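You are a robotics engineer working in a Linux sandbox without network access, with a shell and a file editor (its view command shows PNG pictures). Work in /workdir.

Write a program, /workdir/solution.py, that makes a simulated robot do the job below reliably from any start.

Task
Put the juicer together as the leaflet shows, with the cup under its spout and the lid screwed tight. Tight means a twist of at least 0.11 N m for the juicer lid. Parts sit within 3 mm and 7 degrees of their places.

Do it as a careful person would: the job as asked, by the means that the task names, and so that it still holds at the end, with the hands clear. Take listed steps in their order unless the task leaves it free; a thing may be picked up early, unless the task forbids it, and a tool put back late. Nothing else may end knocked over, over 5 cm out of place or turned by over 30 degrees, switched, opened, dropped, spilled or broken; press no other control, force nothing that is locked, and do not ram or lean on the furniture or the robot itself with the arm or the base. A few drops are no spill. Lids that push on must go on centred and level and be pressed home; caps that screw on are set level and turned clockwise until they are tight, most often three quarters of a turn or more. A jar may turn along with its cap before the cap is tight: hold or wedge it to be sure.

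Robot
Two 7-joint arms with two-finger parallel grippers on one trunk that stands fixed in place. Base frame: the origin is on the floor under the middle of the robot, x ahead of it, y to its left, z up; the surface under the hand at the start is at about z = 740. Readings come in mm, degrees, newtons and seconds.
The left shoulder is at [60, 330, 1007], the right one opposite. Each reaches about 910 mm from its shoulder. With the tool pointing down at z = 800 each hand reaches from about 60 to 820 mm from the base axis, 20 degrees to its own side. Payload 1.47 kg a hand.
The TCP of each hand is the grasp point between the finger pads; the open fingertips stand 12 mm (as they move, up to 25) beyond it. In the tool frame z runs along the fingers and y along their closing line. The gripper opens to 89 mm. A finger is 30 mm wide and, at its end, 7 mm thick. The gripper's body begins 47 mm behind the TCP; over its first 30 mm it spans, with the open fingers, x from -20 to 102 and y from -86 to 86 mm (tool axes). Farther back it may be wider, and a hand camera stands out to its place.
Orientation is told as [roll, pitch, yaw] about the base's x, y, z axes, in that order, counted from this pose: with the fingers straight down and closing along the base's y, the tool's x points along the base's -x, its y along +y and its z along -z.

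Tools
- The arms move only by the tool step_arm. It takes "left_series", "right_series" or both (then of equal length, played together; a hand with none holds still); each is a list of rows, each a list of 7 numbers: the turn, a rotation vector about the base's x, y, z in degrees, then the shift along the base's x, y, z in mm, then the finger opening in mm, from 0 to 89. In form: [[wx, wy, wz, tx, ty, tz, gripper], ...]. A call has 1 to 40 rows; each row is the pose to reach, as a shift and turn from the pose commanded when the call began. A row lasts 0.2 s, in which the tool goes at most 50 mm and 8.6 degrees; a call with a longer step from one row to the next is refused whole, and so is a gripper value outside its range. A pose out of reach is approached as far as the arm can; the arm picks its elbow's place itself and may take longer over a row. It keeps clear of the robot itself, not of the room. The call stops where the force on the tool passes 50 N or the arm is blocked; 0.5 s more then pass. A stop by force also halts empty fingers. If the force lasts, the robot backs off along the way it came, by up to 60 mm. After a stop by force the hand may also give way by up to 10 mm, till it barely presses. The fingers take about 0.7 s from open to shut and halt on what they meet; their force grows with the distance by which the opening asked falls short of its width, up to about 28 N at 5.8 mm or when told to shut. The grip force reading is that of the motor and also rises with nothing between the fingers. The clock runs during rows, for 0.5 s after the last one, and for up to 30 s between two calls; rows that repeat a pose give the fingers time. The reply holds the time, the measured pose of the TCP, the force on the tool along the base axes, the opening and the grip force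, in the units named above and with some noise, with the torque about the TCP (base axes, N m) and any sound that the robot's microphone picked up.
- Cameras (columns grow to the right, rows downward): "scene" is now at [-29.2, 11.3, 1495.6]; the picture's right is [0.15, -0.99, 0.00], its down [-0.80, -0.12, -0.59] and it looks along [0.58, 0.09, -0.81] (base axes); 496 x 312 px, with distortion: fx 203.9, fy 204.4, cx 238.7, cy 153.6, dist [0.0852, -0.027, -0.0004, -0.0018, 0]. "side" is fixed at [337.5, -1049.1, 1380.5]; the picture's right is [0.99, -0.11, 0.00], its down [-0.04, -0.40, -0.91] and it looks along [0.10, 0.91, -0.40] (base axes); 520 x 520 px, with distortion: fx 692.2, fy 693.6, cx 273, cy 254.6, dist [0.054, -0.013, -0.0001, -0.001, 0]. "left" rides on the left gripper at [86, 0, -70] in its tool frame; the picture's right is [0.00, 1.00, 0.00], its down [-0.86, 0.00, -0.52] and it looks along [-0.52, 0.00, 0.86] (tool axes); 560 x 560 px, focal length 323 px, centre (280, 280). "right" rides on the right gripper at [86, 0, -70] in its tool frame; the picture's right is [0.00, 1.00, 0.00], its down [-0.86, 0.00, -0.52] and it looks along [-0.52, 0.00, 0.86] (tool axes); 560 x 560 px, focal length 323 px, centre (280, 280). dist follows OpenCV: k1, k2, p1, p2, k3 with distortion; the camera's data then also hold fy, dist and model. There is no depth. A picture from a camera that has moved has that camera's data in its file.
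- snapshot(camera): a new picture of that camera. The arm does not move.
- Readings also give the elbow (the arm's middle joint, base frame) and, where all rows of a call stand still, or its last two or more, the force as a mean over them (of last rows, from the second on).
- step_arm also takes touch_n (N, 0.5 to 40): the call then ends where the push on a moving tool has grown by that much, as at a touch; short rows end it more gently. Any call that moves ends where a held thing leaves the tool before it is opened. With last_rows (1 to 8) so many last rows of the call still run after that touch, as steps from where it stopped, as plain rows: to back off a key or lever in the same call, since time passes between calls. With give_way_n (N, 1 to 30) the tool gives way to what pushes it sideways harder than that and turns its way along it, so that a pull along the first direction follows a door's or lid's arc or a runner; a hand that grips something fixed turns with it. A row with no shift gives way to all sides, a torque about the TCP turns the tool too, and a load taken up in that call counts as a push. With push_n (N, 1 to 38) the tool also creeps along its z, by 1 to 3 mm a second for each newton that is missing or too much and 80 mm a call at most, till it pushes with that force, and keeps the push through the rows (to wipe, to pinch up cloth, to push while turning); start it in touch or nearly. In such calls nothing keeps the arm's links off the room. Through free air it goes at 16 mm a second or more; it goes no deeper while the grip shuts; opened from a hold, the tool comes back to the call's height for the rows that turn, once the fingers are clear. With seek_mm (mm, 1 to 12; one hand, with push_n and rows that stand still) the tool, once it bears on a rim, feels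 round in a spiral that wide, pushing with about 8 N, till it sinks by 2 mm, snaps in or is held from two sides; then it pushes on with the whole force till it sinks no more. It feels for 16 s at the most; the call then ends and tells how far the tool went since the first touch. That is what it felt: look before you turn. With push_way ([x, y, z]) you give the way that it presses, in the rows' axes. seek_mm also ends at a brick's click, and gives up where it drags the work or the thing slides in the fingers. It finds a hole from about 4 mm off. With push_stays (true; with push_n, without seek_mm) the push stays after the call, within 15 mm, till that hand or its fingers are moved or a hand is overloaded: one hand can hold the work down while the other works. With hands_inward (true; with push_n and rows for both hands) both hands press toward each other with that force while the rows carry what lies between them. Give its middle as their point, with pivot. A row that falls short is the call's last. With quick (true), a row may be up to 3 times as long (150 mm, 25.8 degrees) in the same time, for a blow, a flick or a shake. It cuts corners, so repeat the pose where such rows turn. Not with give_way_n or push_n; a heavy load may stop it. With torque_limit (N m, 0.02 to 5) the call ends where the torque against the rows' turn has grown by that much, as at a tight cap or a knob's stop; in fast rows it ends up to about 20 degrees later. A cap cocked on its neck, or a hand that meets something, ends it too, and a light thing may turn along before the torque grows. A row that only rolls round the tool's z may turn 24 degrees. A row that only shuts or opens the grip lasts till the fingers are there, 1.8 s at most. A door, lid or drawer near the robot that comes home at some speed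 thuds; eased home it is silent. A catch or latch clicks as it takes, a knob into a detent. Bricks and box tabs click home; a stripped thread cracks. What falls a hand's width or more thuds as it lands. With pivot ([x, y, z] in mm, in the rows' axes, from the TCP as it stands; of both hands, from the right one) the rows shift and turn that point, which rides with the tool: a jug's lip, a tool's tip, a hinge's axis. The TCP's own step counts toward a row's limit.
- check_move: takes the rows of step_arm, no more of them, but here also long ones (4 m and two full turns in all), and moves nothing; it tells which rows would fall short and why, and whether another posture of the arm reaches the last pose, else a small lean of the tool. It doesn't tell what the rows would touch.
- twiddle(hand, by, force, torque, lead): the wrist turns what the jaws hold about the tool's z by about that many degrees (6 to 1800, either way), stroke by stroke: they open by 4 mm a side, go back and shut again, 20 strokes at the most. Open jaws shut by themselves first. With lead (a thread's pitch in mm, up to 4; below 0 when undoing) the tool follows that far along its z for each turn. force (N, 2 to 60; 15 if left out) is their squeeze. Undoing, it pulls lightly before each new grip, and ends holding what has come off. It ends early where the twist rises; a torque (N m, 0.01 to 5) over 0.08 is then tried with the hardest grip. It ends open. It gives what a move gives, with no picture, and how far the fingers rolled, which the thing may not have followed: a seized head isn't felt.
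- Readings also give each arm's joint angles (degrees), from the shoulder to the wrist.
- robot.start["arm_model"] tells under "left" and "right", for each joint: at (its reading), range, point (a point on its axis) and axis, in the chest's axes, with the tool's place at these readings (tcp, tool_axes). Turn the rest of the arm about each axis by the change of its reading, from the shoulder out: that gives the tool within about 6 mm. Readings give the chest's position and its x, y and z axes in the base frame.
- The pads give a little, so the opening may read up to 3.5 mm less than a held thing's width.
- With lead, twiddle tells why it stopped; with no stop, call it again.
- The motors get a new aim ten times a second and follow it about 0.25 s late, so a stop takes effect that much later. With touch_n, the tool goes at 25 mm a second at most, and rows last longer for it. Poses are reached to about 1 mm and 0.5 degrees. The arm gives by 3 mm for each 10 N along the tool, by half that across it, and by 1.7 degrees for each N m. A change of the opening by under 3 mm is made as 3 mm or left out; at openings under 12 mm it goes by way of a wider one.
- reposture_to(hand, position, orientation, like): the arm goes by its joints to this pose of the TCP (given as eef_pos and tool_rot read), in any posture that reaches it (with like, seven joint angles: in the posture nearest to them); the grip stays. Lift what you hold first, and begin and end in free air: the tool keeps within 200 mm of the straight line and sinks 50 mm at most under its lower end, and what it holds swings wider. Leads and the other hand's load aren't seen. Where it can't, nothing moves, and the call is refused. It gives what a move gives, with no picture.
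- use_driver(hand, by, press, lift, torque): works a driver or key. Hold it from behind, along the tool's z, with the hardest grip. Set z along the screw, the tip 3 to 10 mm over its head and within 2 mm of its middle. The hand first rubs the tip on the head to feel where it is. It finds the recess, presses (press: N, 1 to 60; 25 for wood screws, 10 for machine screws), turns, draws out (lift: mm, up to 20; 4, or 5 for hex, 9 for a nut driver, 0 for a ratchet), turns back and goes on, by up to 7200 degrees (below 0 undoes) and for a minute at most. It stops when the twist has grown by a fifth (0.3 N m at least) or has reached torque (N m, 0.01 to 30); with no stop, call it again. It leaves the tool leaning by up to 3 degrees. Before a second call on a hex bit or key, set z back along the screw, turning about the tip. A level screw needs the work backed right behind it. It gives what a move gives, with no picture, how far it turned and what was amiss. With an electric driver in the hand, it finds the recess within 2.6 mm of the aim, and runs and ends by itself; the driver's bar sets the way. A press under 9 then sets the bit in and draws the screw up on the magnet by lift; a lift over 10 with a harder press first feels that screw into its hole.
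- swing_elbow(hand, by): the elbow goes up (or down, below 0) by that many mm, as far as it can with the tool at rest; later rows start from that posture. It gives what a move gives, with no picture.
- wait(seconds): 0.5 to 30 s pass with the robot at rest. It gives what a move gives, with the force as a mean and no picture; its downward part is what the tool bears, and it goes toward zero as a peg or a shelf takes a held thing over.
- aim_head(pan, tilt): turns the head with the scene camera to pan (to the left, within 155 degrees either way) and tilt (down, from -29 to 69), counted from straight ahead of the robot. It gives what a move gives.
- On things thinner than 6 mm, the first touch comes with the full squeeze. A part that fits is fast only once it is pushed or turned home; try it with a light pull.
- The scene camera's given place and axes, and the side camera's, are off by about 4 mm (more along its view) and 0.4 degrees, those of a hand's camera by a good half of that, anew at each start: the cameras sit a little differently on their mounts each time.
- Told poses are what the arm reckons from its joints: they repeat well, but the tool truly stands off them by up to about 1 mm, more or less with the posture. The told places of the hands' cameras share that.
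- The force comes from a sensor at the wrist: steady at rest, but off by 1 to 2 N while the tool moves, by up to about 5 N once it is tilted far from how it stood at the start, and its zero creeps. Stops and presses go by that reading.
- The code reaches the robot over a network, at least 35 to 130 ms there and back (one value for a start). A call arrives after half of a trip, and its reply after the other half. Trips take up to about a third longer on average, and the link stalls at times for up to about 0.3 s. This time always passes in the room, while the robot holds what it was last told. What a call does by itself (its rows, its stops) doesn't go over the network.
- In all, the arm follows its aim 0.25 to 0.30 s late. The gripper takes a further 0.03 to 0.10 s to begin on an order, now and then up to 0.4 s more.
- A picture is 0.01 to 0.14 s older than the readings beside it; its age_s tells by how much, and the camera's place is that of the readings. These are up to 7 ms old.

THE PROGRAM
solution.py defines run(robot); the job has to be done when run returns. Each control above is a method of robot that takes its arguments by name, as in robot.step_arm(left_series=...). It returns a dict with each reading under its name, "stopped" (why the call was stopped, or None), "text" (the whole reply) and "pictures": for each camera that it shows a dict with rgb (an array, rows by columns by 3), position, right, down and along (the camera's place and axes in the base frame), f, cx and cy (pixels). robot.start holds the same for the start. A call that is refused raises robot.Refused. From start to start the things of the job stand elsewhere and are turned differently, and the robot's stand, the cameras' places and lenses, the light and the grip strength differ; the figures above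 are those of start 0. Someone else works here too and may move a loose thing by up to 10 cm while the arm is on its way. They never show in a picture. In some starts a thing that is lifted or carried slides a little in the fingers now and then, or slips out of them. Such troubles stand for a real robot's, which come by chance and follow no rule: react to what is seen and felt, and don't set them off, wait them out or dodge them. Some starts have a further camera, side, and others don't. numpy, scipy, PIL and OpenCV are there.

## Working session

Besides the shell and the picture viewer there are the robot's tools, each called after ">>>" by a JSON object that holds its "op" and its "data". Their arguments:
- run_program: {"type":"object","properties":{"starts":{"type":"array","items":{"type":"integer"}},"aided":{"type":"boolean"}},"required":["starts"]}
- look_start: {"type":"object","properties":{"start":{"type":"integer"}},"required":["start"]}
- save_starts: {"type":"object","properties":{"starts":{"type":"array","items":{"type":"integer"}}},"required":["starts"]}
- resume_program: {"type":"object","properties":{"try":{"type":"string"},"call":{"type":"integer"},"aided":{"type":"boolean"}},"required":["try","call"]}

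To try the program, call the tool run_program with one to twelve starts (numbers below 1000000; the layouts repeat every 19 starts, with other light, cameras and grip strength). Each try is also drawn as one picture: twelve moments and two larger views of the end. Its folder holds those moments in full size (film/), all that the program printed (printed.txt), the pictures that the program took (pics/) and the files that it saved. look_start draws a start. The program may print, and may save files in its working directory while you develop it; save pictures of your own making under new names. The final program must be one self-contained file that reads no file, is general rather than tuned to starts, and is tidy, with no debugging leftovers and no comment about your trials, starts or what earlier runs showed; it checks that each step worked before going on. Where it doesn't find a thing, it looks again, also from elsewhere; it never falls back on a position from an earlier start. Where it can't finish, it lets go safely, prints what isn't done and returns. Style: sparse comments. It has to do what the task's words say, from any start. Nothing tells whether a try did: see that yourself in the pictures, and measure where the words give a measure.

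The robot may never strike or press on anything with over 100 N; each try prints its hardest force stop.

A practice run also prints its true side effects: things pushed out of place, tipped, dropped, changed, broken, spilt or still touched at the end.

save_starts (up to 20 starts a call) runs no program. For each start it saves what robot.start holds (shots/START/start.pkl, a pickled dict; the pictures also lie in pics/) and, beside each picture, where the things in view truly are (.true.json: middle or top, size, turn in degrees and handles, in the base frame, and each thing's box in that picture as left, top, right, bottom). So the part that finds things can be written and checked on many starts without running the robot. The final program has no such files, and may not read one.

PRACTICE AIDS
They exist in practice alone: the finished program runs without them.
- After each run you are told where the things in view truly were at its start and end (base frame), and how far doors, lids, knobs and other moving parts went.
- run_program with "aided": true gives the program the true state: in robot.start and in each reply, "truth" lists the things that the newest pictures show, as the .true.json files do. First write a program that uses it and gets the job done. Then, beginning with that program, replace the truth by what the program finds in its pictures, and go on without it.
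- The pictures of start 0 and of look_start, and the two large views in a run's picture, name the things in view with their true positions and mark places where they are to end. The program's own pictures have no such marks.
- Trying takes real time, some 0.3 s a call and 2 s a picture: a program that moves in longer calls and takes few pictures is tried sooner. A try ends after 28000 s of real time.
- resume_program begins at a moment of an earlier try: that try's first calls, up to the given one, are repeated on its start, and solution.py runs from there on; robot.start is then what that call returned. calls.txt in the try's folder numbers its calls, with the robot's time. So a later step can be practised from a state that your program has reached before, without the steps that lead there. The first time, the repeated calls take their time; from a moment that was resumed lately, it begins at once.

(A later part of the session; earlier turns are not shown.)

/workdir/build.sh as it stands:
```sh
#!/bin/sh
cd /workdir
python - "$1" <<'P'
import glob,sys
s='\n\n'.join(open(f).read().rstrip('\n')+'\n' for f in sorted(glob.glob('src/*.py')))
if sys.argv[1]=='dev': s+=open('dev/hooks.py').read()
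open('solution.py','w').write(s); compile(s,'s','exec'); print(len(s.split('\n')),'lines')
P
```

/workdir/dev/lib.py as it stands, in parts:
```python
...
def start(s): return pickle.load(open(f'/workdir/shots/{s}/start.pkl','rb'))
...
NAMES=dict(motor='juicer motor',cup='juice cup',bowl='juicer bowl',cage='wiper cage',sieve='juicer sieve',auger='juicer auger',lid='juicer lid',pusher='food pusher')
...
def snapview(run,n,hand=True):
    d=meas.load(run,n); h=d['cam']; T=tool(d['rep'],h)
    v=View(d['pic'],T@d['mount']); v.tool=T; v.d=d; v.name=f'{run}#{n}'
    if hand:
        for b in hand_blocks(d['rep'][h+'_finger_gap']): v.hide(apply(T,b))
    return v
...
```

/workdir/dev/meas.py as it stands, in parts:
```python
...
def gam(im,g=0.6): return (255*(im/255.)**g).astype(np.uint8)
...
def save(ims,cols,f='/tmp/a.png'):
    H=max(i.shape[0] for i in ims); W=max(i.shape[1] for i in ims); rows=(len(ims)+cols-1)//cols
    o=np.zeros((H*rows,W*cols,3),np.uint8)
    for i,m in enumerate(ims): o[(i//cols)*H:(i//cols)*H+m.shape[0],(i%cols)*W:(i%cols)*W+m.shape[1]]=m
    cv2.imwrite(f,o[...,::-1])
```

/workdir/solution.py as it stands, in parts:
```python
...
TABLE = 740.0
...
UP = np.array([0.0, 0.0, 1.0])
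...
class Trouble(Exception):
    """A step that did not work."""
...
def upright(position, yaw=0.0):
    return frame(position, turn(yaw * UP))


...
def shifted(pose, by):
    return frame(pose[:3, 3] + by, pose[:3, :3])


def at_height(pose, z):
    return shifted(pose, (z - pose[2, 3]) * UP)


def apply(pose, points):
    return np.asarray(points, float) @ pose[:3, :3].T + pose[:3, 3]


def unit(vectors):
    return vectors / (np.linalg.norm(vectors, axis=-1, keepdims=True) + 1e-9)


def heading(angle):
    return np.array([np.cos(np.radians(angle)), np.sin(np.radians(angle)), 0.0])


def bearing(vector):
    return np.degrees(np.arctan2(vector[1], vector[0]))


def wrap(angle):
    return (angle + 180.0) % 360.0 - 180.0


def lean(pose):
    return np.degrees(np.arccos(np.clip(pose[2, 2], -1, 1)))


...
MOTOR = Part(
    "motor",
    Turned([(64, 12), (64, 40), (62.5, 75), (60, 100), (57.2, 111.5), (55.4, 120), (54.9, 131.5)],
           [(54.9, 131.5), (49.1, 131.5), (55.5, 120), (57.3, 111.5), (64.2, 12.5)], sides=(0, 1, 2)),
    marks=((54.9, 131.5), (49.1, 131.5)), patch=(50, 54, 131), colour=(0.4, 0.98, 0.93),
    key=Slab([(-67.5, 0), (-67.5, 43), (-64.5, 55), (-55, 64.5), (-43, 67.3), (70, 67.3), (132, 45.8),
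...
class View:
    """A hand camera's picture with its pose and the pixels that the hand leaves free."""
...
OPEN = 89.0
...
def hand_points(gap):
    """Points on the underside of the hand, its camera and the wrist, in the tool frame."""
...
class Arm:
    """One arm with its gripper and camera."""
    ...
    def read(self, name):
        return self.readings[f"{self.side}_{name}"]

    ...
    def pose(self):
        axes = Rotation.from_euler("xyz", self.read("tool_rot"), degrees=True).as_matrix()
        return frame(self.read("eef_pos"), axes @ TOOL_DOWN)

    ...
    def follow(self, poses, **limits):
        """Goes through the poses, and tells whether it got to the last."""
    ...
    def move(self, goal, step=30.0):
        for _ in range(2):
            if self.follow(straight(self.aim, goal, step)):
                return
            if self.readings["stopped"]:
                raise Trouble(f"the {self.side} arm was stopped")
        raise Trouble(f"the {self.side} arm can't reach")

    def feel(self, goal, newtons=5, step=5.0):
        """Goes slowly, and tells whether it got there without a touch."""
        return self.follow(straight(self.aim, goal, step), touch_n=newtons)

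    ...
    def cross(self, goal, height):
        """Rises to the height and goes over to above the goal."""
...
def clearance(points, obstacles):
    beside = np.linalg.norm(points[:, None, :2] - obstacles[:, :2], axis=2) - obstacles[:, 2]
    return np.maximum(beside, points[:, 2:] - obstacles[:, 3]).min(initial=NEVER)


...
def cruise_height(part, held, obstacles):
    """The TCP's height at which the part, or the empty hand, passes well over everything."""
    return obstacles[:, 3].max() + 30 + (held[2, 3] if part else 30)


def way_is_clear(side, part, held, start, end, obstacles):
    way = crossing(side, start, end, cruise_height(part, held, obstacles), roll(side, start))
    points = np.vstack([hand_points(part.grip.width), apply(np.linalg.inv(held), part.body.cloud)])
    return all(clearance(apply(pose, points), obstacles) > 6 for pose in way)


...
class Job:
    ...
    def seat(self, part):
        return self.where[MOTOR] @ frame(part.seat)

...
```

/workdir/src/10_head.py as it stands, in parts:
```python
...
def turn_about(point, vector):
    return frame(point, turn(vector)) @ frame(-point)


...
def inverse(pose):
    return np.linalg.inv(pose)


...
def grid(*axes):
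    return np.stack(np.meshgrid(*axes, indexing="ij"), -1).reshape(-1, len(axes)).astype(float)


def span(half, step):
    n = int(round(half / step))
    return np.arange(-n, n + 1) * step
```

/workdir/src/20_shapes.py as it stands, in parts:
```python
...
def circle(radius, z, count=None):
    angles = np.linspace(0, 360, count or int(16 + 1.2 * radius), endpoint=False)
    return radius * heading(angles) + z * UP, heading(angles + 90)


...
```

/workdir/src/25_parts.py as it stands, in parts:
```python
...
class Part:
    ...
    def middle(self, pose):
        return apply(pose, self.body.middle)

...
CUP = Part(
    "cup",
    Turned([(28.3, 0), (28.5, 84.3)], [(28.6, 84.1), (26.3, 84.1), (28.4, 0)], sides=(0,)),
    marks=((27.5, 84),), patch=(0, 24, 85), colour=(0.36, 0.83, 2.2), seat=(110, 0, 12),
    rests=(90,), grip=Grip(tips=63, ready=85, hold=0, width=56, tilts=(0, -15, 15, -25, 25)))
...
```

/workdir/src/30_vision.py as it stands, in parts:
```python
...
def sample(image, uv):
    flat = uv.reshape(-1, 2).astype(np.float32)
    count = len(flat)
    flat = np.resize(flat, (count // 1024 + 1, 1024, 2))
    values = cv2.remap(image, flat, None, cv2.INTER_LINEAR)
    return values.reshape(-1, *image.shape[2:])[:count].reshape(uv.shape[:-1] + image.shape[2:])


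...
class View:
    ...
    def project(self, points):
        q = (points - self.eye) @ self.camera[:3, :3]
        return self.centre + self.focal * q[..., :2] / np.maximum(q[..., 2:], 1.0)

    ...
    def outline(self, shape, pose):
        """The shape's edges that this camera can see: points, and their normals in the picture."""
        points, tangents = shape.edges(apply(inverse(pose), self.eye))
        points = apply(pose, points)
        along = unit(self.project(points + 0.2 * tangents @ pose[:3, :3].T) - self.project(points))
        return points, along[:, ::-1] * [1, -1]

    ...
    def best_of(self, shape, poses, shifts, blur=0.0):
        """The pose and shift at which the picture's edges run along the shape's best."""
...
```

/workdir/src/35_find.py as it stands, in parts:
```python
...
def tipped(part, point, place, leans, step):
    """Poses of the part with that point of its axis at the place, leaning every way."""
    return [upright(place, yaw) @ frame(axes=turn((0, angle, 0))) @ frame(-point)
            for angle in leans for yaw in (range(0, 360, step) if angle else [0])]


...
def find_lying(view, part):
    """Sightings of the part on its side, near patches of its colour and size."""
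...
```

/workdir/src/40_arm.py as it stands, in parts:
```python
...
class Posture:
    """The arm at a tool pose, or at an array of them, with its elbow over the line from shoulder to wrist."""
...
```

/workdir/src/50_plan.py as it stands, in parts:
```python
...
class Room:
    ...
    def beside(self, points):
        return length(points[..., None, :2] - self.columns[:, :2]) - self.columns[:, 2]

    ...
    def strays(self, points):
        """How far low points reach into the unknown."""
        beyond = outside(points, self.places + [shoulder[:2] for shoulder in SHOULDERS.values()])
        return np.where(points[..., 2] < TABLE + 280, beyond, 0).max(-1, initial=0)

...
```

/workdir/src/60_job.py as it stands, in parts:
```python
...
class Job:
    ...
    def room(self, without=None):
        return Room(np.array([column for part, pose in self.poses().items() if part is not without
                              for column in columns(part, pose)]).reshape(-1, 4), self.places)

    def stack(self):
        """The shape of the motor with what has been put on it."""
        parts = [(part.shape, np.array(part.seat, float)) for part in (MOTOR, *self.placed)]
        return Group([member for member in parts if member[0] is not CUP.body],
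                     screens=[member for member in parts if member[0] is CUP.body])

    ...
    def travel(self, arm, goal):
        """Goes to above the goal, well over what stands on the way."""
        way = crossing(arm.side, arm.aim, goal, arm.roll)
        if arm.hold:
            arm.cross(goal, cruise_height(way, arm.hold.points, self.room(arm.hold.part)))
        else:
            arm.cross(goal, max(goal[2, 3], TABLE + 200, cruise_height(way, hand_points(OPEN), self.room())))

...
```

```bash
cd /workdir && cat > dev/hooks.py <<'P'


# ======== development hooks ========
import pickle, time as _time, traceback
_N = dict(motor='juicer motor', cup='juice cup', bowl='juicer bowl', cage='wiper cage', sieve='juicer sieve', auger='juicer auger', lid='juicer lid', pusher='food pusher')
_G = dict(truth={}, n=0, tag='', fit=None, job=None, calls=0)
def _true(name):
    t = _G['truth'].get(_N[name])
    if t is None: return None
    c = np.array(t['centre'], float) - {'motor': 41, 'bowl': 24}.get(name, 0) * heading(t['yaw'])
    return c, t
def _err(part, pose):
    r = _true(part.name)
    if r is None or pose is None: return ''
    c, t = r; h = t['size'][2] if t['tilt'] == 0 else part.body.height
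    e = apply(pose, (0, 0, h / 2)) - c
    return f"err {e.round(1)} lean {lean(pose):.1f}/{t['tilt']}" + (f" dyaw {wrap(bearing(pose[:3,0])-t['yaw']):.1f}" if part.key else '')
def _say(*a): print(f"[{_G['calls']} {_G['job'].arms['left'].readings['time_s']:.0f}s]", *a, file=open('log.txt', 'a'))
_call = Arm.call
def call(self, control, **kw):
    _G['calls'] += 1
    try: rep = _call(self, control, **kw)
    except Trouble as t:
        _say('  ** CALL', control, t, 'at', self.pose[:3, 3]); raise
    for t in rep.get('truth') or []:
        if t['name'] not in _N.values(): continue
        old = _G['truth'].get(t['name']); held = [a.hold and _N[a.hold.part.name] for a in _G['job'].arms.values()]
        if old and t['name'] not in held and (np.linalg.norm(np.subtract(old['centre'], t['centre'])) > 3.5 or abs(old['tilt'] - t['tilt']) > 4):
            _say('  ** TRUTH MOVED', t['name'], old['centre'], '->', t['centre'], 'tilt', t['tilt'], 'during', control, _G['tag'], self.side[0], self.pose[:3, 3].round())
        _G['truth'][t['name']] = t
    extra = [l[:260] for l in rep.get('text', '').split('\n') if not l.startswith(('left', 'right', 'chest', 'head', 'time'))]
    if control == 'snapshot':
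        _G['n'] += 1; p = rep['pictures'][self.side]; j = _G['job']
        pickle.dump(dict(pic=p, cam=self.side, truth=dict(_G['truth']), rep={k: v for k, v in self.readings.items() if k not in ('pictures', 'arm_model')}, mount=self.mount, aim=self.aim, load=self.hold and self.hold.part.name, held=self.hold and self.hold.tool,
                         where={k.name: v for k, v in j.where.items()}, placed=[k.name for k in j.placed], places=j.places), open(f"snap_{_G['n']:03d}_{_G['tag']}.pkl", 'wb'))
    elif extra or control in ('reposture_to',) or 'push_n' in kw:
        _say('   ', control, self.side[0], self.pose[:3, 3], 'F', self.read('force'), 'j', np.round(self.read('joint angles')), extra)
    return rep
Arm.call = call
_refine = View.refine
def refine(*a, **k):
    f = _refine(*a, **k); _G['fit'] = f; return f
View.refine = refine
def _sup(): return f"#{_G['n']} sup {_G['fit'].support:.2f}/{_G['fit'].count}"
def _wrap(cls, name, before=None, after=None):
    inner = getattr(cls, name)
    def outer(self, *a, **k):
        if before: before(self, *a)
        try: r = inner(self, *a, **k)
        except Trouble as t:
            if not getattr(t, 'told', 0): _say('  !! TROUBLE in', name, t, _sup()); t.told = 1
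            raise
        if after: after(self, r, *a)
        return r
    setattr(cls, name, outer)
def _tag(t): _G['tag'] = t
_wrap(Job, 'sort_out', None, lambda s, r, *a: len(r) < 3 and _say('    sorted', f"#{_G['n']}", [(p.name, round(float(m), 2), p.middle(x.pose).round(), round(float(lean(x.pose)))) for p, (m, x) in r.items()]))
_wrap(Job, 'survey', lambda s, w, *a: _tag('survey' if len(w) > 1 else 'search_' + w[0].name), lambda s, r, w, *a: [_say('survey' if len(w) > 1 else '  ** FOUND', f"#{_G['n']}", p.name, p in s.where and p.middle(s.where[p]).round(), _err(p, s.where.get(p))) for p in w])
def _pk(s, side, h):
    t = s.where[h.part] @ h.tool; p = Posture(side, t); _tag('pick_' + h.part.name)
    _say('PICK', h.part.name, side, f"yaw {wrap(bearing(t[:3,0])+180):.0f} tilt {180-lean(t):.0f} beta {180-lean(h.tool):.0f} room {p.headroom:.0f} j", np.round(p.joints))
_wrap(Job, 'pick', _pk)
_wrap(Job, 'locate', None, lambda s, r, v, p: _say('  locate', _sup(), _err(p, r)))
_wrap(Job, 'locate_stack', None, lambda s, r, v: _say('  stack', _sup(), _err(MOTOR, s.where[MOTOR])))
_wrap(Job, 'check_hold', None, lambda s, r, a, v: _say('  hold', _sup(), 'in hand', inverse(a.hold.tool)[:3, 3].round(1), 'gap', a.read('finger_gap'), _err(a.hold.part, a.pose @ inverse(a.hold.tool)), 'j', np.round(a.read('joint angles'))))
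_wrap(Job, 'insert', lambda s, a: _tag('insert_' + a.hold.part.name), lambda s, r, a: _say('  inserted', (a.pose @ inverse(a.hold.tool) - s.seat(a.hold.part))[:3, 3].round(1), 'F', a.read('force')))
_wrap(Job, 'check_seat', lambda s, a, p: _tag('check_' + p.name), lambda s, r, a, p: _say('  seated' if r else '  !! NOT SEATED', _sup(), (s.where[p] - s.seat(p))[:3, 3].round(1), _err(p, s.where[p]), 'TRUE', _true(p.name) and (_true(p.name)[0] - apply(upright(_true('motor')[0] * [1, 1, 0], _true('motor')[1]['yaw']), p.seat))[:2].round(1), _true(p.name) and _true(p.name)[1]['foot_top_z']))
_wrap(Job, 'set_down', lambda s, a, spot: (_tag('down_' + a.hold.part.name), _say('SET DOWN', spot[:2, 3])))
_wrap(Job, 'attempt')
_wrap(Job, 'recover', lambda s, p: (_tag('recover_' + p.name), _say('RECOVER', p.name, s.working.hold and 'held', s.working.pose[:3, 3])))
_init = Job.__init__
def init(self, robot):
    _init(self, robot); _G.update(job=self, truth={t['name']: t for t in robot.start.get('truth') or []}, n=0, calls=0)
Job.__init__ = init
_run = run
def run(robot):
    t = _time.time(); np.set_printoptions(suppress=True, linewidth=200)
    _run(robot); print('real', round(_time.time() - t), 'cpu', round(_time.process_time()))
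P
cat > dev/inject.py <<'P'


# ======== practice drops ========
_DROPS = {}
def _drop(arm, poses):
    hold = arm.hold; arm.opening = hold.grip.ready if hold.grip.inside else min(OPEN, hold.grip.width + 22)
    _say('  ** INJECTED drop of', hold.part.name, 'at', arm.pose[:3, 3]); arm.hold = None
    arm.follow(poses); arm.follow([arm.aim] * 2); arm.aim = arm.pose
    raise Trouble(f"the {hold.part.name} was dropped for practice")
_carry = Job.carry
def carry(self, arm, goal):
    part = arm.hold.part; mode = _DROPS.get(part.name); rng = _G['rng']
    if mode in ('tip', 'carry'):
        del _DROPS[part.name]
        share = rng.uniform(.2, .7) if mode == 'tip' else rng.uniform(.3, .95)
        there = shifted(arm.aim, share * (goal - arm.aim)[:3, 3] * [1, 1, 0])
        if mode == 'carry':
            arm.cross(there, cruise_height(np.array([at_height(goal, 0) @ arm.hold.tool]), arm.hold.points, self.room(part)))
            _drop(arm, [shifted(arm.aim, k * 25 * unit((goal - arm.aim)[:3, 3] * [1, 1, 0])) for k in (1, 2, 3)])
        there = arm.aim; room = self.room(part)
        for s in np.linspace(share, 0, 8):
            cand = shifted(arm.aim, s * (goal - arm.aim)[:3, 3] * [1, 1, 0] + rng.normal(0, 30, 3) * [1, 1, 0])
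            if room.beside(cand[:3, 3]).min() > 95: there = cand; break
        for k in range(300):
            angle = dict(cup=48, pusher=45, auger=65, sieve=50, lid=60).get(part.name, 60)
            t = turn_about(there[:3, 3], angle * heading(rng.uniform(0, 360))) @ there
            t = shifted(t, (TABLE + 14 - apply(t, arm.hold.points)[:, 2].min()) * UP)
            if Posture(arm.side, t).easy and Posture(arm.side, t).headroom > 50 and room.clearance(apply(t, np.vstack([arm.hold.points, hand_points(OPEN)]))).min() > 15 and room.strays(apply(t, arm.hold.points)) < 50 and way_is_clear(arm.side, arm.hold, arm.aim, t, room):
                self.travel(arm, t); arm.feel(t); _drop(arm, [arm.aim] * 2)
    return _carry(self, arm, goal)
Job.carry = carry
_locate_stack = Job.locate_stack
def locate_stack(self, view):
    arm = self.working; mode = _DROPS.get(arm.hold.part.name)
    if mode == 'stack':
        del _DROPS[arm.hold.part.name]
        if arm.hold.part.body.radius < 40 or _G['rng'].random() < .4:
            arm.move(shifted(arm.aim, _G['rng'].uniform(3, 35) * heading(bearing(arm.aim[:3, 0]))))
        _drop(arm, [arm.aim] * 2)
    return _locate_stack(self, view)
Job.locate_stack = locate_stack
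_run2 = run
def run(robot):
    rng = _G['rng'] = np.random.default_rng(int(np.asarray(robot.start['pictures']['left']['rgb'], np.int64).sum()) + _SEED)
    for name, modes in _PLAN.items():
        _DROPS[name] = modes[rng.integers(len(modes))]
    _run2(robot)
P
cat > dev/inj.sh <<'P'
#!/bin/sh
# inj.sh SEED "dict(...)"
cd /workdir && ./build.sh dev && cat dev/inject.py >> solution.py && printf '_SEED = %s\n_PLAN = %s\n' "$1" "$2" >> solution.py
P
cat > dev/ev.sh <<'P'
#!/bin/sh
for d in "$@"; do echo "=== $d"; grep -E "\*\*|!!|SET DOWN" $d/log.txt | grep -v -E "TRUTH MOVED wiper cage.*pick_cage|TROUBLE.*(slipped|practice)" | sed 's/  */ /g; s/\.0\b//g; s/juicer //; s/step_arm //' | cut -c1-${W:-190}; done
P
chmod +x dev/inj.sh; dev/inj.sh 0 "dict(cup=['tip'],auger=['tip'],pusher=['tip'])"
```

```text
1468 lines
```

>>> {"op": "run_program", "data": {"starts": [3,8,13], "aided": true}}

```text
start 3: the program ran to its end; ended at 1004 s after 555 calls; force stops 0; side effects: none; picture: runs/023_start3/film.png
truly, at the start (base frame, mm): juicer motor middle [534.0, 56.0, 816.0], turned 2.0 degrees; juice cup middle [596.0, -308.0, 782.0], turned 89.0 degrees; juicer bowl middle [544.0, 294.0, 782.0], turned -62.0 degrees; wiper cage middle [326.0, 134.0, 768.0], turned -143.0 degrees; juicer sieve middle [658.0, -157.0, 774.0], turned -72.0 degrees; juicer auger middle [396.0, 384.0, 778.0], turned -170.0 degrees; food pusher middle [443.0, -322.0, 786.0], turned -90.0 degrees; juicer lid middle [425.0, -117.0, 783.0], turned -77.0 degrees
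truly, at the end (base frame, mm): juicer motor middle [534.0, 56.0, 816.0], turned 2.0 degrees; juice cup middle [527.0, -245.0, 769.0], turned 38.0 degrees; juicer bowl middle [544.0, 294.0, 782.0], turned -62.0 degrees; wiper cage middle [326.0, 134.0, 768.0], turned -143.0 degrees; juicer sieve middle [658.0, -157.0, 774.0], turned -72.0 degrees; juicer auger middle [396.0, 384.0, 778.0], turned -170.0 degrees; food pusher middle [443.0, -322.0, 786.0], turned -90.0 degrees; juicer lid middle [425.0, -117.0, 783.0], turned -77.0 degrees; carrying handle middle [345.0, 635.0, 830.0], turned -90.0 degrees; lolly stick middle [395.0, 635.0, 809.0], turned -90.0 degrees; lolly stick middle [455.0, 635.0, 809.0], turned -90.0 degrees; lolly stick middle [515.0, 635.0, 809.0], turned -90.0 degrees
Setback: the cup was dropped for practice.
Setback: the cup is not to be seen.
Setback: the cup is not to be seen.
Setback: the cup is not to be seen.
Setback: the cup is not to be seen.
Setback: the cup is not to be seen.
Setback: the cup is not to be seen.
Setback: the cup is not to be seen.
Setback: the cup is not to be seen.
Setback: the cup is not to be seen.
Stopped: the cup could not be put in.
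Not in place: cup, bowl, cage, sieve, auger, lid, pusher.
real 442 cpu 41

start 8: the program ran to its end; ended at 976 s after 507 calls; force stops 0; side effects: none; picture: runs/023_start8/film.png
truly, at the start (base frame, mm): juicer motor middle [466.0, 78.0, 816.0], turned 87.0 degrees; juice cup middle [632.0, 123.0, 782.0], turned -96.0 degrees; juicer bowl middle [591.0, 446.0, 782.0], turned 14.0 degrees; wiper cage middle [674.0, 246.0, 768.0], turned -97.0 degrees; juicer sieve middle [683.0, -116.0, 774.0], turned 78.0 degrees; juicer auger middle [419.0, 335.0, 778.0], turned 42.0 degrees; food pusher middle [521.0, -196.0, 786.0], turned 3.0 degrees; juicer lid middle [378.0, -216.0, 783.0], turned 142.0 degrees
truly, at the end (base frame, mm): juicer motor middle [466.0, 78.0, 816.0], turned 87.0 degrees; juice cup middle [575.0, 64.0, 774.0], turned -95.0 degrees; juicer bowl middle [591.0, 446.0, 782.0], turned 14.0 degrees; wiper cage middle [674.0, 246.0, 768.0], turned -97.0 degrees; juicer sieve middle [683.0, -116.0, 774.0], turned 78.0 degrees; juicer auger middle [419.0, 335.0, 778.0], turned 42.0 degrees; food pusher middle [521.0, -196.0, 786.0], turned 3.0 degrees; juicer lid middle [378.0, -216.0, 783.0], turned 142.0 degrees; carrying handle middle [395.0, 685.0, 830.0], turned -90.0 degrees; lolly stick middle [445.0, 685.0, 809.0], turned -90.0 degrees; lolly stick middle [505.0, 685.0, 809.0], turned -90.0 degrees
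Setback: the cup slipped out of the fingers.
Setback: the cup is not to be seen.
Setback: the cup is not to be seen.
Setback: the cup is not to be seen.
Setback: the cup is not to be seen.
Setback: the cup is not to be seen.
Setback: the cup is not to be seen.
Setback: the cup is not to be seen.
Setback: the cup is not to be seen.
Setback: the cup is not to be seen.
Stopped: the cup could not be put in.
Not in place: cup, bowl, cage, sieve, auger, lid, pusher.
real 592 cpu 220

start 13: the program ran to its end; ended at 343 s after 231 calls; force stops 0; side effects: none; picture: runs/023_start13/film.png
truly, at the start (base frame, mm): juicer motor middle [501.0, -38.0, 816.0], turned -167.0 degrees; juice cup middle [602.0, -413.0, 782.0], turned 34.0 degrees; juicer bowl middle [627.0, 241.0, 782.0], turned -171.0 degrees; wiper cage middle [407.0, 207.0, 768.0], turned 134.0 degrees; juicer sieve middle [572.0, -292.0, 774.0], turned -174.0 degrees; juicer auger middle [368.0, 346.0, 778.0], turned 100.0 degrees; food pusher middle [374.0, -343.0, 786.0], turned -133.0 degrees; juicer lid middle [370.0, -216.0, 783.0], turned -90.0 degrees
truly, at the end (base frame, mm): juicer motor middle [501.0, -38.0, 816.0], turned -167.0 degrees; juice cup middle [434.0, -53.0, 794.0], turned 77.0 degrees; juicer bowl middle [518.0, -34.0, 902.0], turned -167.0 degrees; wiper cage middle [541.0, -28.0, 893.0], turned 117.0 degrees; juicer sieve middle [541.0, -29.0, 899.0], turned -151.0 degrees; juicer auger middle [372.0, 185.0, 778.0], turned 40.0 degrees; food pusher middle [374.0, -343.0, 786.0], turned -133.0 degrees; juicer lid middle [370.0, -216.0, 783.0], turned -90.0 degrees; carrying handle middle [345.0, 585.0, 830.0], turned -90.0 degrees; lolly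 stick middle [395.0, 585.0, 809.0], turned -90.0 degrees; lolly stick middle [455.0, 585.0, 809.0], turned -90.0 degrees; lolly stick middle [515.0, 585.0, 809.0], turned -90.0 degrees; lolly stick middle [575.0, 585.0, 809.0], turned -90.0 degrees; stick holder middle [470.0, 585.0, 780.0], turned -90.0 degrees
Setback: the bowl slipped out of the fingers.
Setback: the bowl is not where it was.
Setback: the auger was dropped for practice.
Setback: the right arm can't reach.
Setback: the right arm can't reach.
Setback: the right arm can't reach.
Setback: the right arm can't reach.
Setback: the right arm can't reach.
Setback: the right arm can't reach.
Setback: the right arm can't reach.
Setback: the right arm can't reach.
Setback: the right arm can't reach.
Stopped: the auger could not be put in.
Stopped: the right arm can't reach.
Not in place: auger, lid, pusher.
real 186 cpu 21
```

```bash
cd /workdir && for s in 3 8; do grep -E "survey #|\*\*|sorted" runs/023_start$s/log.txt | head -26 | cut -c1-170; done; grep -A12 "PICK auger" runs/023_start13/log.txt | cut -c1-330;  grep -B3 -A12 "bowl slipped" runs/023_start13/log.txt | cut -c1-230
```

```text
[0 0s]     sorted #0 []
[13 26s] survey #2 motor [493.  56. 806.] err [-0.3  0.9 -0. ] lean 0.0/0 dyaw -0.5
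[13 26s] survey #2 cup [ 596. -307.  782.] err [0.  0.8 0.5] lean 0.0/0
[13 26s] survey #2 bowl [532. 314. 782.] err [-0.4 -1.1  0. ] lean 0.0/0 dyaw -0.1
[13 26s] survey #2 cage [325. 134. 768.] err [-1.3  0.2  0. ] lean 0.0/0
[13 26s] survey #2 sieve [ 658. -156.  774.] err [0.1 0.9 0. ] lean 0.0/0
[13 26s] survey #2 auger [396. 385. 778.] err [-0.4  0.5  0. ] lean 0.0/0
[13 26s] survey #2 lid [ 424. -117.  783.] err [-0.7 -0.4  0.5] lean 0.0/0
[13 26s] survey #2 pusher [ 443. -323.  786.] err [ 0.  -1.1  0. ] lean 0.0/0
[31 59s]   ** INJECTED drop of cup at [ 541.1 -249.7  831.9]
[32 60s]   ** TRUTH MOVED juice cup [558.0, -276.0, 803.0] -> [527.0, -245.0, 769.0] tilt 90 during step_arm pick_cup r [ 541. -250.  832.]
[39 71s]     sorted #6 []
[39 71s]     sorted #6 []
[43 78s]     sorted #7 []
[43 78s]     sorted #7 []
[49 90s]     sorted #8 []
[49 90s]     sorted #8 [('cup', 0.36, array([ 507., -117.,  782.]), 0)]
[53 96s]     sorted #9 []
[53 96s]     sorted #9 [('cup', 0.36, array([ 507., -117.,  782.]), 0)]
[58 107s]     sorted #10 []
[58 107s]     sorted #10 []
[62 116s]     sorted #11 []
[62 116s]     sorted #11 []
[67 125s]     sorted #12 []
[67 125s]     sorted #12 []
[70 128s]     sorted #13 []
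[0 0s]     sorted #0 []
[12 29s] survey #2 motor [464.  36. 805.] err [ 0.5 -0.6 -0.9] lean 0.0/0 dyaw -0.2
[12 29s] survey #2 cup [631. 122. 782.] err [-0.7 -1.4  0.5] lean 0.0/0
[12 29s] survey #2 bowl [567. 440. 782.] err [-0.8 -0.1  0. ] lean 0.0/0 dyaw 0.5
[12 29s] survey #2 cage [674. 246. 768.] err [-0.2  0.4  0. ] lean 0.0/0
[12 29s] survey #2 sieve [ 686. -115.  774.] err [2.6 1.  0. ] lean 0.0/0
[12 29s] survey #2 auger [418. 335. 778.] err [-1.2 -0.2  0. ] lean 0.0/0
[12 29s] survey #2 lid [ 379. -215.  783.] err [0.8 0.6 0.5] lean 0.0/0
[12 29s] survey #2 pusher [ 520. -201.  786.] err [-1.  -4.6  0. ] lean 0.0/0
[31 60s]   ** CALL step_arm the cup slipped out of the fingers at [647.3 103.7 927.7]
[32 62s]   ** TRUTH MOVED juice cup [679.0, 85.0, 923.0] -> [575.0, 64.0, 774.0] tilt 81 during step_arm recover_cup r [619. 116. 944.]
[37 69s]     sorted #6 []
[37 69s]     sorted #6 []
[43 82s]     sorted #7 []
[43 82s]     sorted #7 []
[46 86s]     sorted #8 []
[46 86s]     sorted #8 []
[50 90s]     sorted #9 []
[50 90s]     sorted #9 []
[56 102s]     sorted #10 []
[56 102s]     sorted #10 []
[60 107s]     sorted #11 []
[60 107s]     sorted #11 []
[64 114s]     sorted #12 []
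[64 114s]     sorted #12 []
[67 117s]     sorted #13 []
[156 234s] PICK auger left yaw 80 tilt 0 beta 0 room 529 j [  -3.  -17.   -0.  160.    0.   37. -103.]
[162 246s]   locate #32 sup 0.76/101 err [ 0.7 -0.2  0. ] lean 0.0/0
[165 248s]   locate #33 sup 0.84/101 err [ 0.7 -0.8  0. ] lean 0.0/0
[171 255s]   hold #34 sup 0.80/64 in hand [ 0.9 -0.1 86.6] gap 15.6 err [-0.1 -1.   0.9] lean 0.4/0 j [ 19. -25. -23. 157. -13.  47. -92.]
[175 266s]   ** INJECTED drop of auger at [461.7 221.2 810. ]
[176 268s]   ** TRUTH MOVED juicer auger [417.0, 225.0, 789.0] -> [423.0, 223.0, 778.0] tilt 60 during step_arm pick_auger l [462. 221. 810.]
[177 268s]   !! TROUBLE in attempt the auger was dropped for practice #34 sup 0.80/64
[177 268s] RECOVER auger None [461.6 221.2 809.9]
[178 270s]   ** TRUTH MOVED juicer auger [423.0, 223.0, 778.0] -> [436.0, 240.0, 770.0] tilt 80 during step_arm recover_auger l [493. 217. 825.]
[183 277s]     sorted #35 []
[183 277s]     sorted #35 [('auger', 0.65, array([437., 241., 770.]), 79)]
[186 284s]     sorted #36 [('auger', 0.66, array([437., 241., 770.]), 79)]
[186 284s]   ** FOUND #36 auger [437. 241. 770.] err [1.2 0.4 0.2] lean 78.6/80
[186 284s] PICK auger right yaw -177 tilt 13 beta 70 room 227 j [53. 52.  0. 71. 16. 55. 42.]
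[188 292s]     reposture_to l [ 320.2  480.1 1129.8] F [0.2, -0.3, 0.1] j [-29. -33.  -0. 120.  -0.  93.  10.] []
[191 299s]     reposture_to r [ 440.1  230.2 1017.8] F [-0.6, -0.4, 0.0] j [51. 47.  1. 42. 12. 89. 49.] []
[194 302s]   locate #37 sup 0.63/107 err [-0.7  0.8 -0. ] lean 79.4/80
[197 305s]   locate #38 sup 0.59/107 err [-0.8  0.3 -0.2] lean 79.9/80
[203 312s]   hold #39 sup 0.66/83 in hand [-29.   -0.2  22.7] gap 55.9 err [-1.3  0.3  0.3] lean 80.3/80 j [51. 50.  3. 69. 13. 60. 44.]
[203 312s] SET DOWN [380. 180.]
[207 318s]   hold #40 sup 0.77/84 in hand [-28.8   0.4  23.2] gap 55.9 err [-0.3  0.1 -1.6] lean 19.6/19 j [ 96.  33. -28.  97. -42.  60. 113.]
[211 326s]   ** TRUTH MOVED juicer auger [393.0, 177.0, 783.0] -> [372.0, 185.0, 778.0] tilt 0 during step_arm down_auger r [381. 181. 782.]
[213 329s]   !! TROUBLE in set_down the right arm can't reach #40 sup 0.77/84
[213 329s] RECOVER auger None [358.8 187.1 801.3]
[215 330s]   !! TROUBLE in recover the right arm can't reach #40 sup 0.77/84
[215 330s] RECOVER auger None [358.8 187.1 801.4]
[44 73s] PICK bowl left yaw 89 tilt 0 beta 0 room 366 j [  9.  23.   0. 110.   0.  47. -82.]
[50 86s]   locate #9 sup 0.68/344 err [0.9 0.7 0. ] lean 0.0/0 dyaw -0.6
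[53 88s]   locate #10 sup 0.74/325 err [0.7 0.9 0. ] lean 0.0/0 dyaw -0.4
[57 94s]   ** CALL step_arm the bowl slipped out of the fingers at [597.  246.4 871. ]
[57 94s]   !! TROUBLE in pick the bowl slipped out of the fingers #10 sup 0.74/325
[57 94s] RECOVER bowl None [597.  246.4 871. ]
[58 96s]   ** TRUTH MOVED juicer bowl [626.0, 241.0, 782.0] -> [621.0, 241.0, 782.0] tilt 0 during step_arm recover_bowl l [597. 246. 906.]
[63 101s]     sorted #11 []
[63 101s]     sorted #11 [('bowl', 0.69, array([646., 243., 781.]), 0)]
[66 107s]     sorted #12 [('bowl', 0.58, array([646., 243., 781.]), 0)]
[66 107s]   ** FOUND #12 bowl [646. 243. 782.] err [0.7 0.5 0. ] lean 0.0/0 dyaw 0.3
[66 107s] PICK bowl left yaw 84 tilt 0 beta 0 room 372 j [  9.  22.   0. 111.   0.  46. -87.]
[70 116s]   locate #13 sup 0.73/346 err [0.5 0.6 0. ] lean 0.0/0 dyaw 1.1
[71 117s]   ** TRUTH MOVED juicer bowl [621.0, 241.0, 782.0] -> [586.0, 188.0, 782.0] tilt 0 during step_arm pick_bowl l [591. 248. 861.]
[73 118s]   !! TROUBLE in locate the bowl is not where it was #14 sup 0.06/302
[73 118s] RECOVER bowl None [591.2 247.6 861.4]
[79 125s]     sorted #15 []
```

```bash
cd /workdir && cat >> dev/lib.py <<'P'
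def draw(v,shape,pose,w=None,size=560,g=.65,col=(0,255,255),extra=()):
    P,n=v.outline(shape,pose); uv=v.project(P); c=(uv.min(0)+uv.max(0))/2; h=w or (uv.max(0)-uv.min(0)).max()*.65; k=size/2/h
    M=np.array([[k,0,size/2-k*c[0]],[0,k,size/2-k*c[1]]])
    im=meas.gam(cv2.warpAffine(v.rgb.astype(np.uint8),M,(size,size),flags=cv2.INTER_CUBIC),g).copy()
    for sh,po,cl in [(shape,pose,col),*extra]:
        uv=v.project(v.outline(sh,po)[0]); fr=sample(v.free,uv)>.99
        for a,f in zip(uv@M[:,:2].T+M[:,2],fr): cv2.circle(im,(int(a[0]*16),int(a[1]*16)),18,cl if f else (255,0,255),-1,cv2.LINE_AA,4)
    return im[::-1,::-1]
def fit_true(v,p):
    t=v.d['truth'][NAMES[p.name]]; c=np.array(t['centre'],float)
    po=v.best_of(p.body,tipped(p,p.body.middle,c,[t['tilt']],5),grid(span(6,1),span(6,1),[0]))
    return v.refine(p.body,po,[3,3,1,2,2,4],pivot=p.body.middle)
def colour_at(v,p,pose):
    i,o,z=p.patch; P=apply(pose,np.vstack([circle(r,z,24)[0] for r in np.linspace(i,o,5)[1:]]))
    rgb=(sample(v.rgb,v.project(P))+2)/(np.median(v.rgb[::4,::4][v.free[::4,::4]>0],axis=0)+2)
    return np.median(np.stack([rgb.mean(-1),rgb[:,0]/rgb[:,1],rgb[:,1]/rgb[:,2]],1),axis=0).round(2)
P
cat > /tmp/t.py <<'P'
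exec(open('/workdir/dev/lib.py').read())
ims=[]
for r,n in [('023_start3',6),('023_start3',7),('023_start3',9),('023_start8',6),('023_start8',7),('023_start8',9)]:
    v=snapview(r,n); f=fit_true(v,CUP); print(r,n,round(f.support,2),f.count,colour_at(v,CUP,f.pose),np.median(v.rgb[::4,::4][v.free[::4,::4]>0],axis=0),[(round(s.merit,2),CUP.middle(s.pose).round()) for s in find_lying(v,CUP)])
    ims.append(draw(v,CUP.body,f.pose,size=380,w=90))
meas.save(ims,3)
P
python /tmp/t.py
```

```text
023_start3 6 0.92 96 [1.03 0.88 1.61] [162. 162. 143.] []
023_start3 7 0.81 165 [0.97 0.9  1.33] [156. 153. 136.] []
023_start3 9 0.85 165 [0.46 0.89 1.85] [148. 146. 134.] [(np.float32(0.13), array([ 527., -243.,  768.]))]
023_start8 6 0.61 165 [0.5  0.97 0.95] [167. 168. 164.] []
023_start8 7 0.86 165 [0.47 0.88 1.62] [169. 168. 159.] []
023_start8 9 0.87 165 [0.44 0.86 1.75] [151. 150. 141.] [(np.float32(0.15), array([575.,  63., 769.]))]
```

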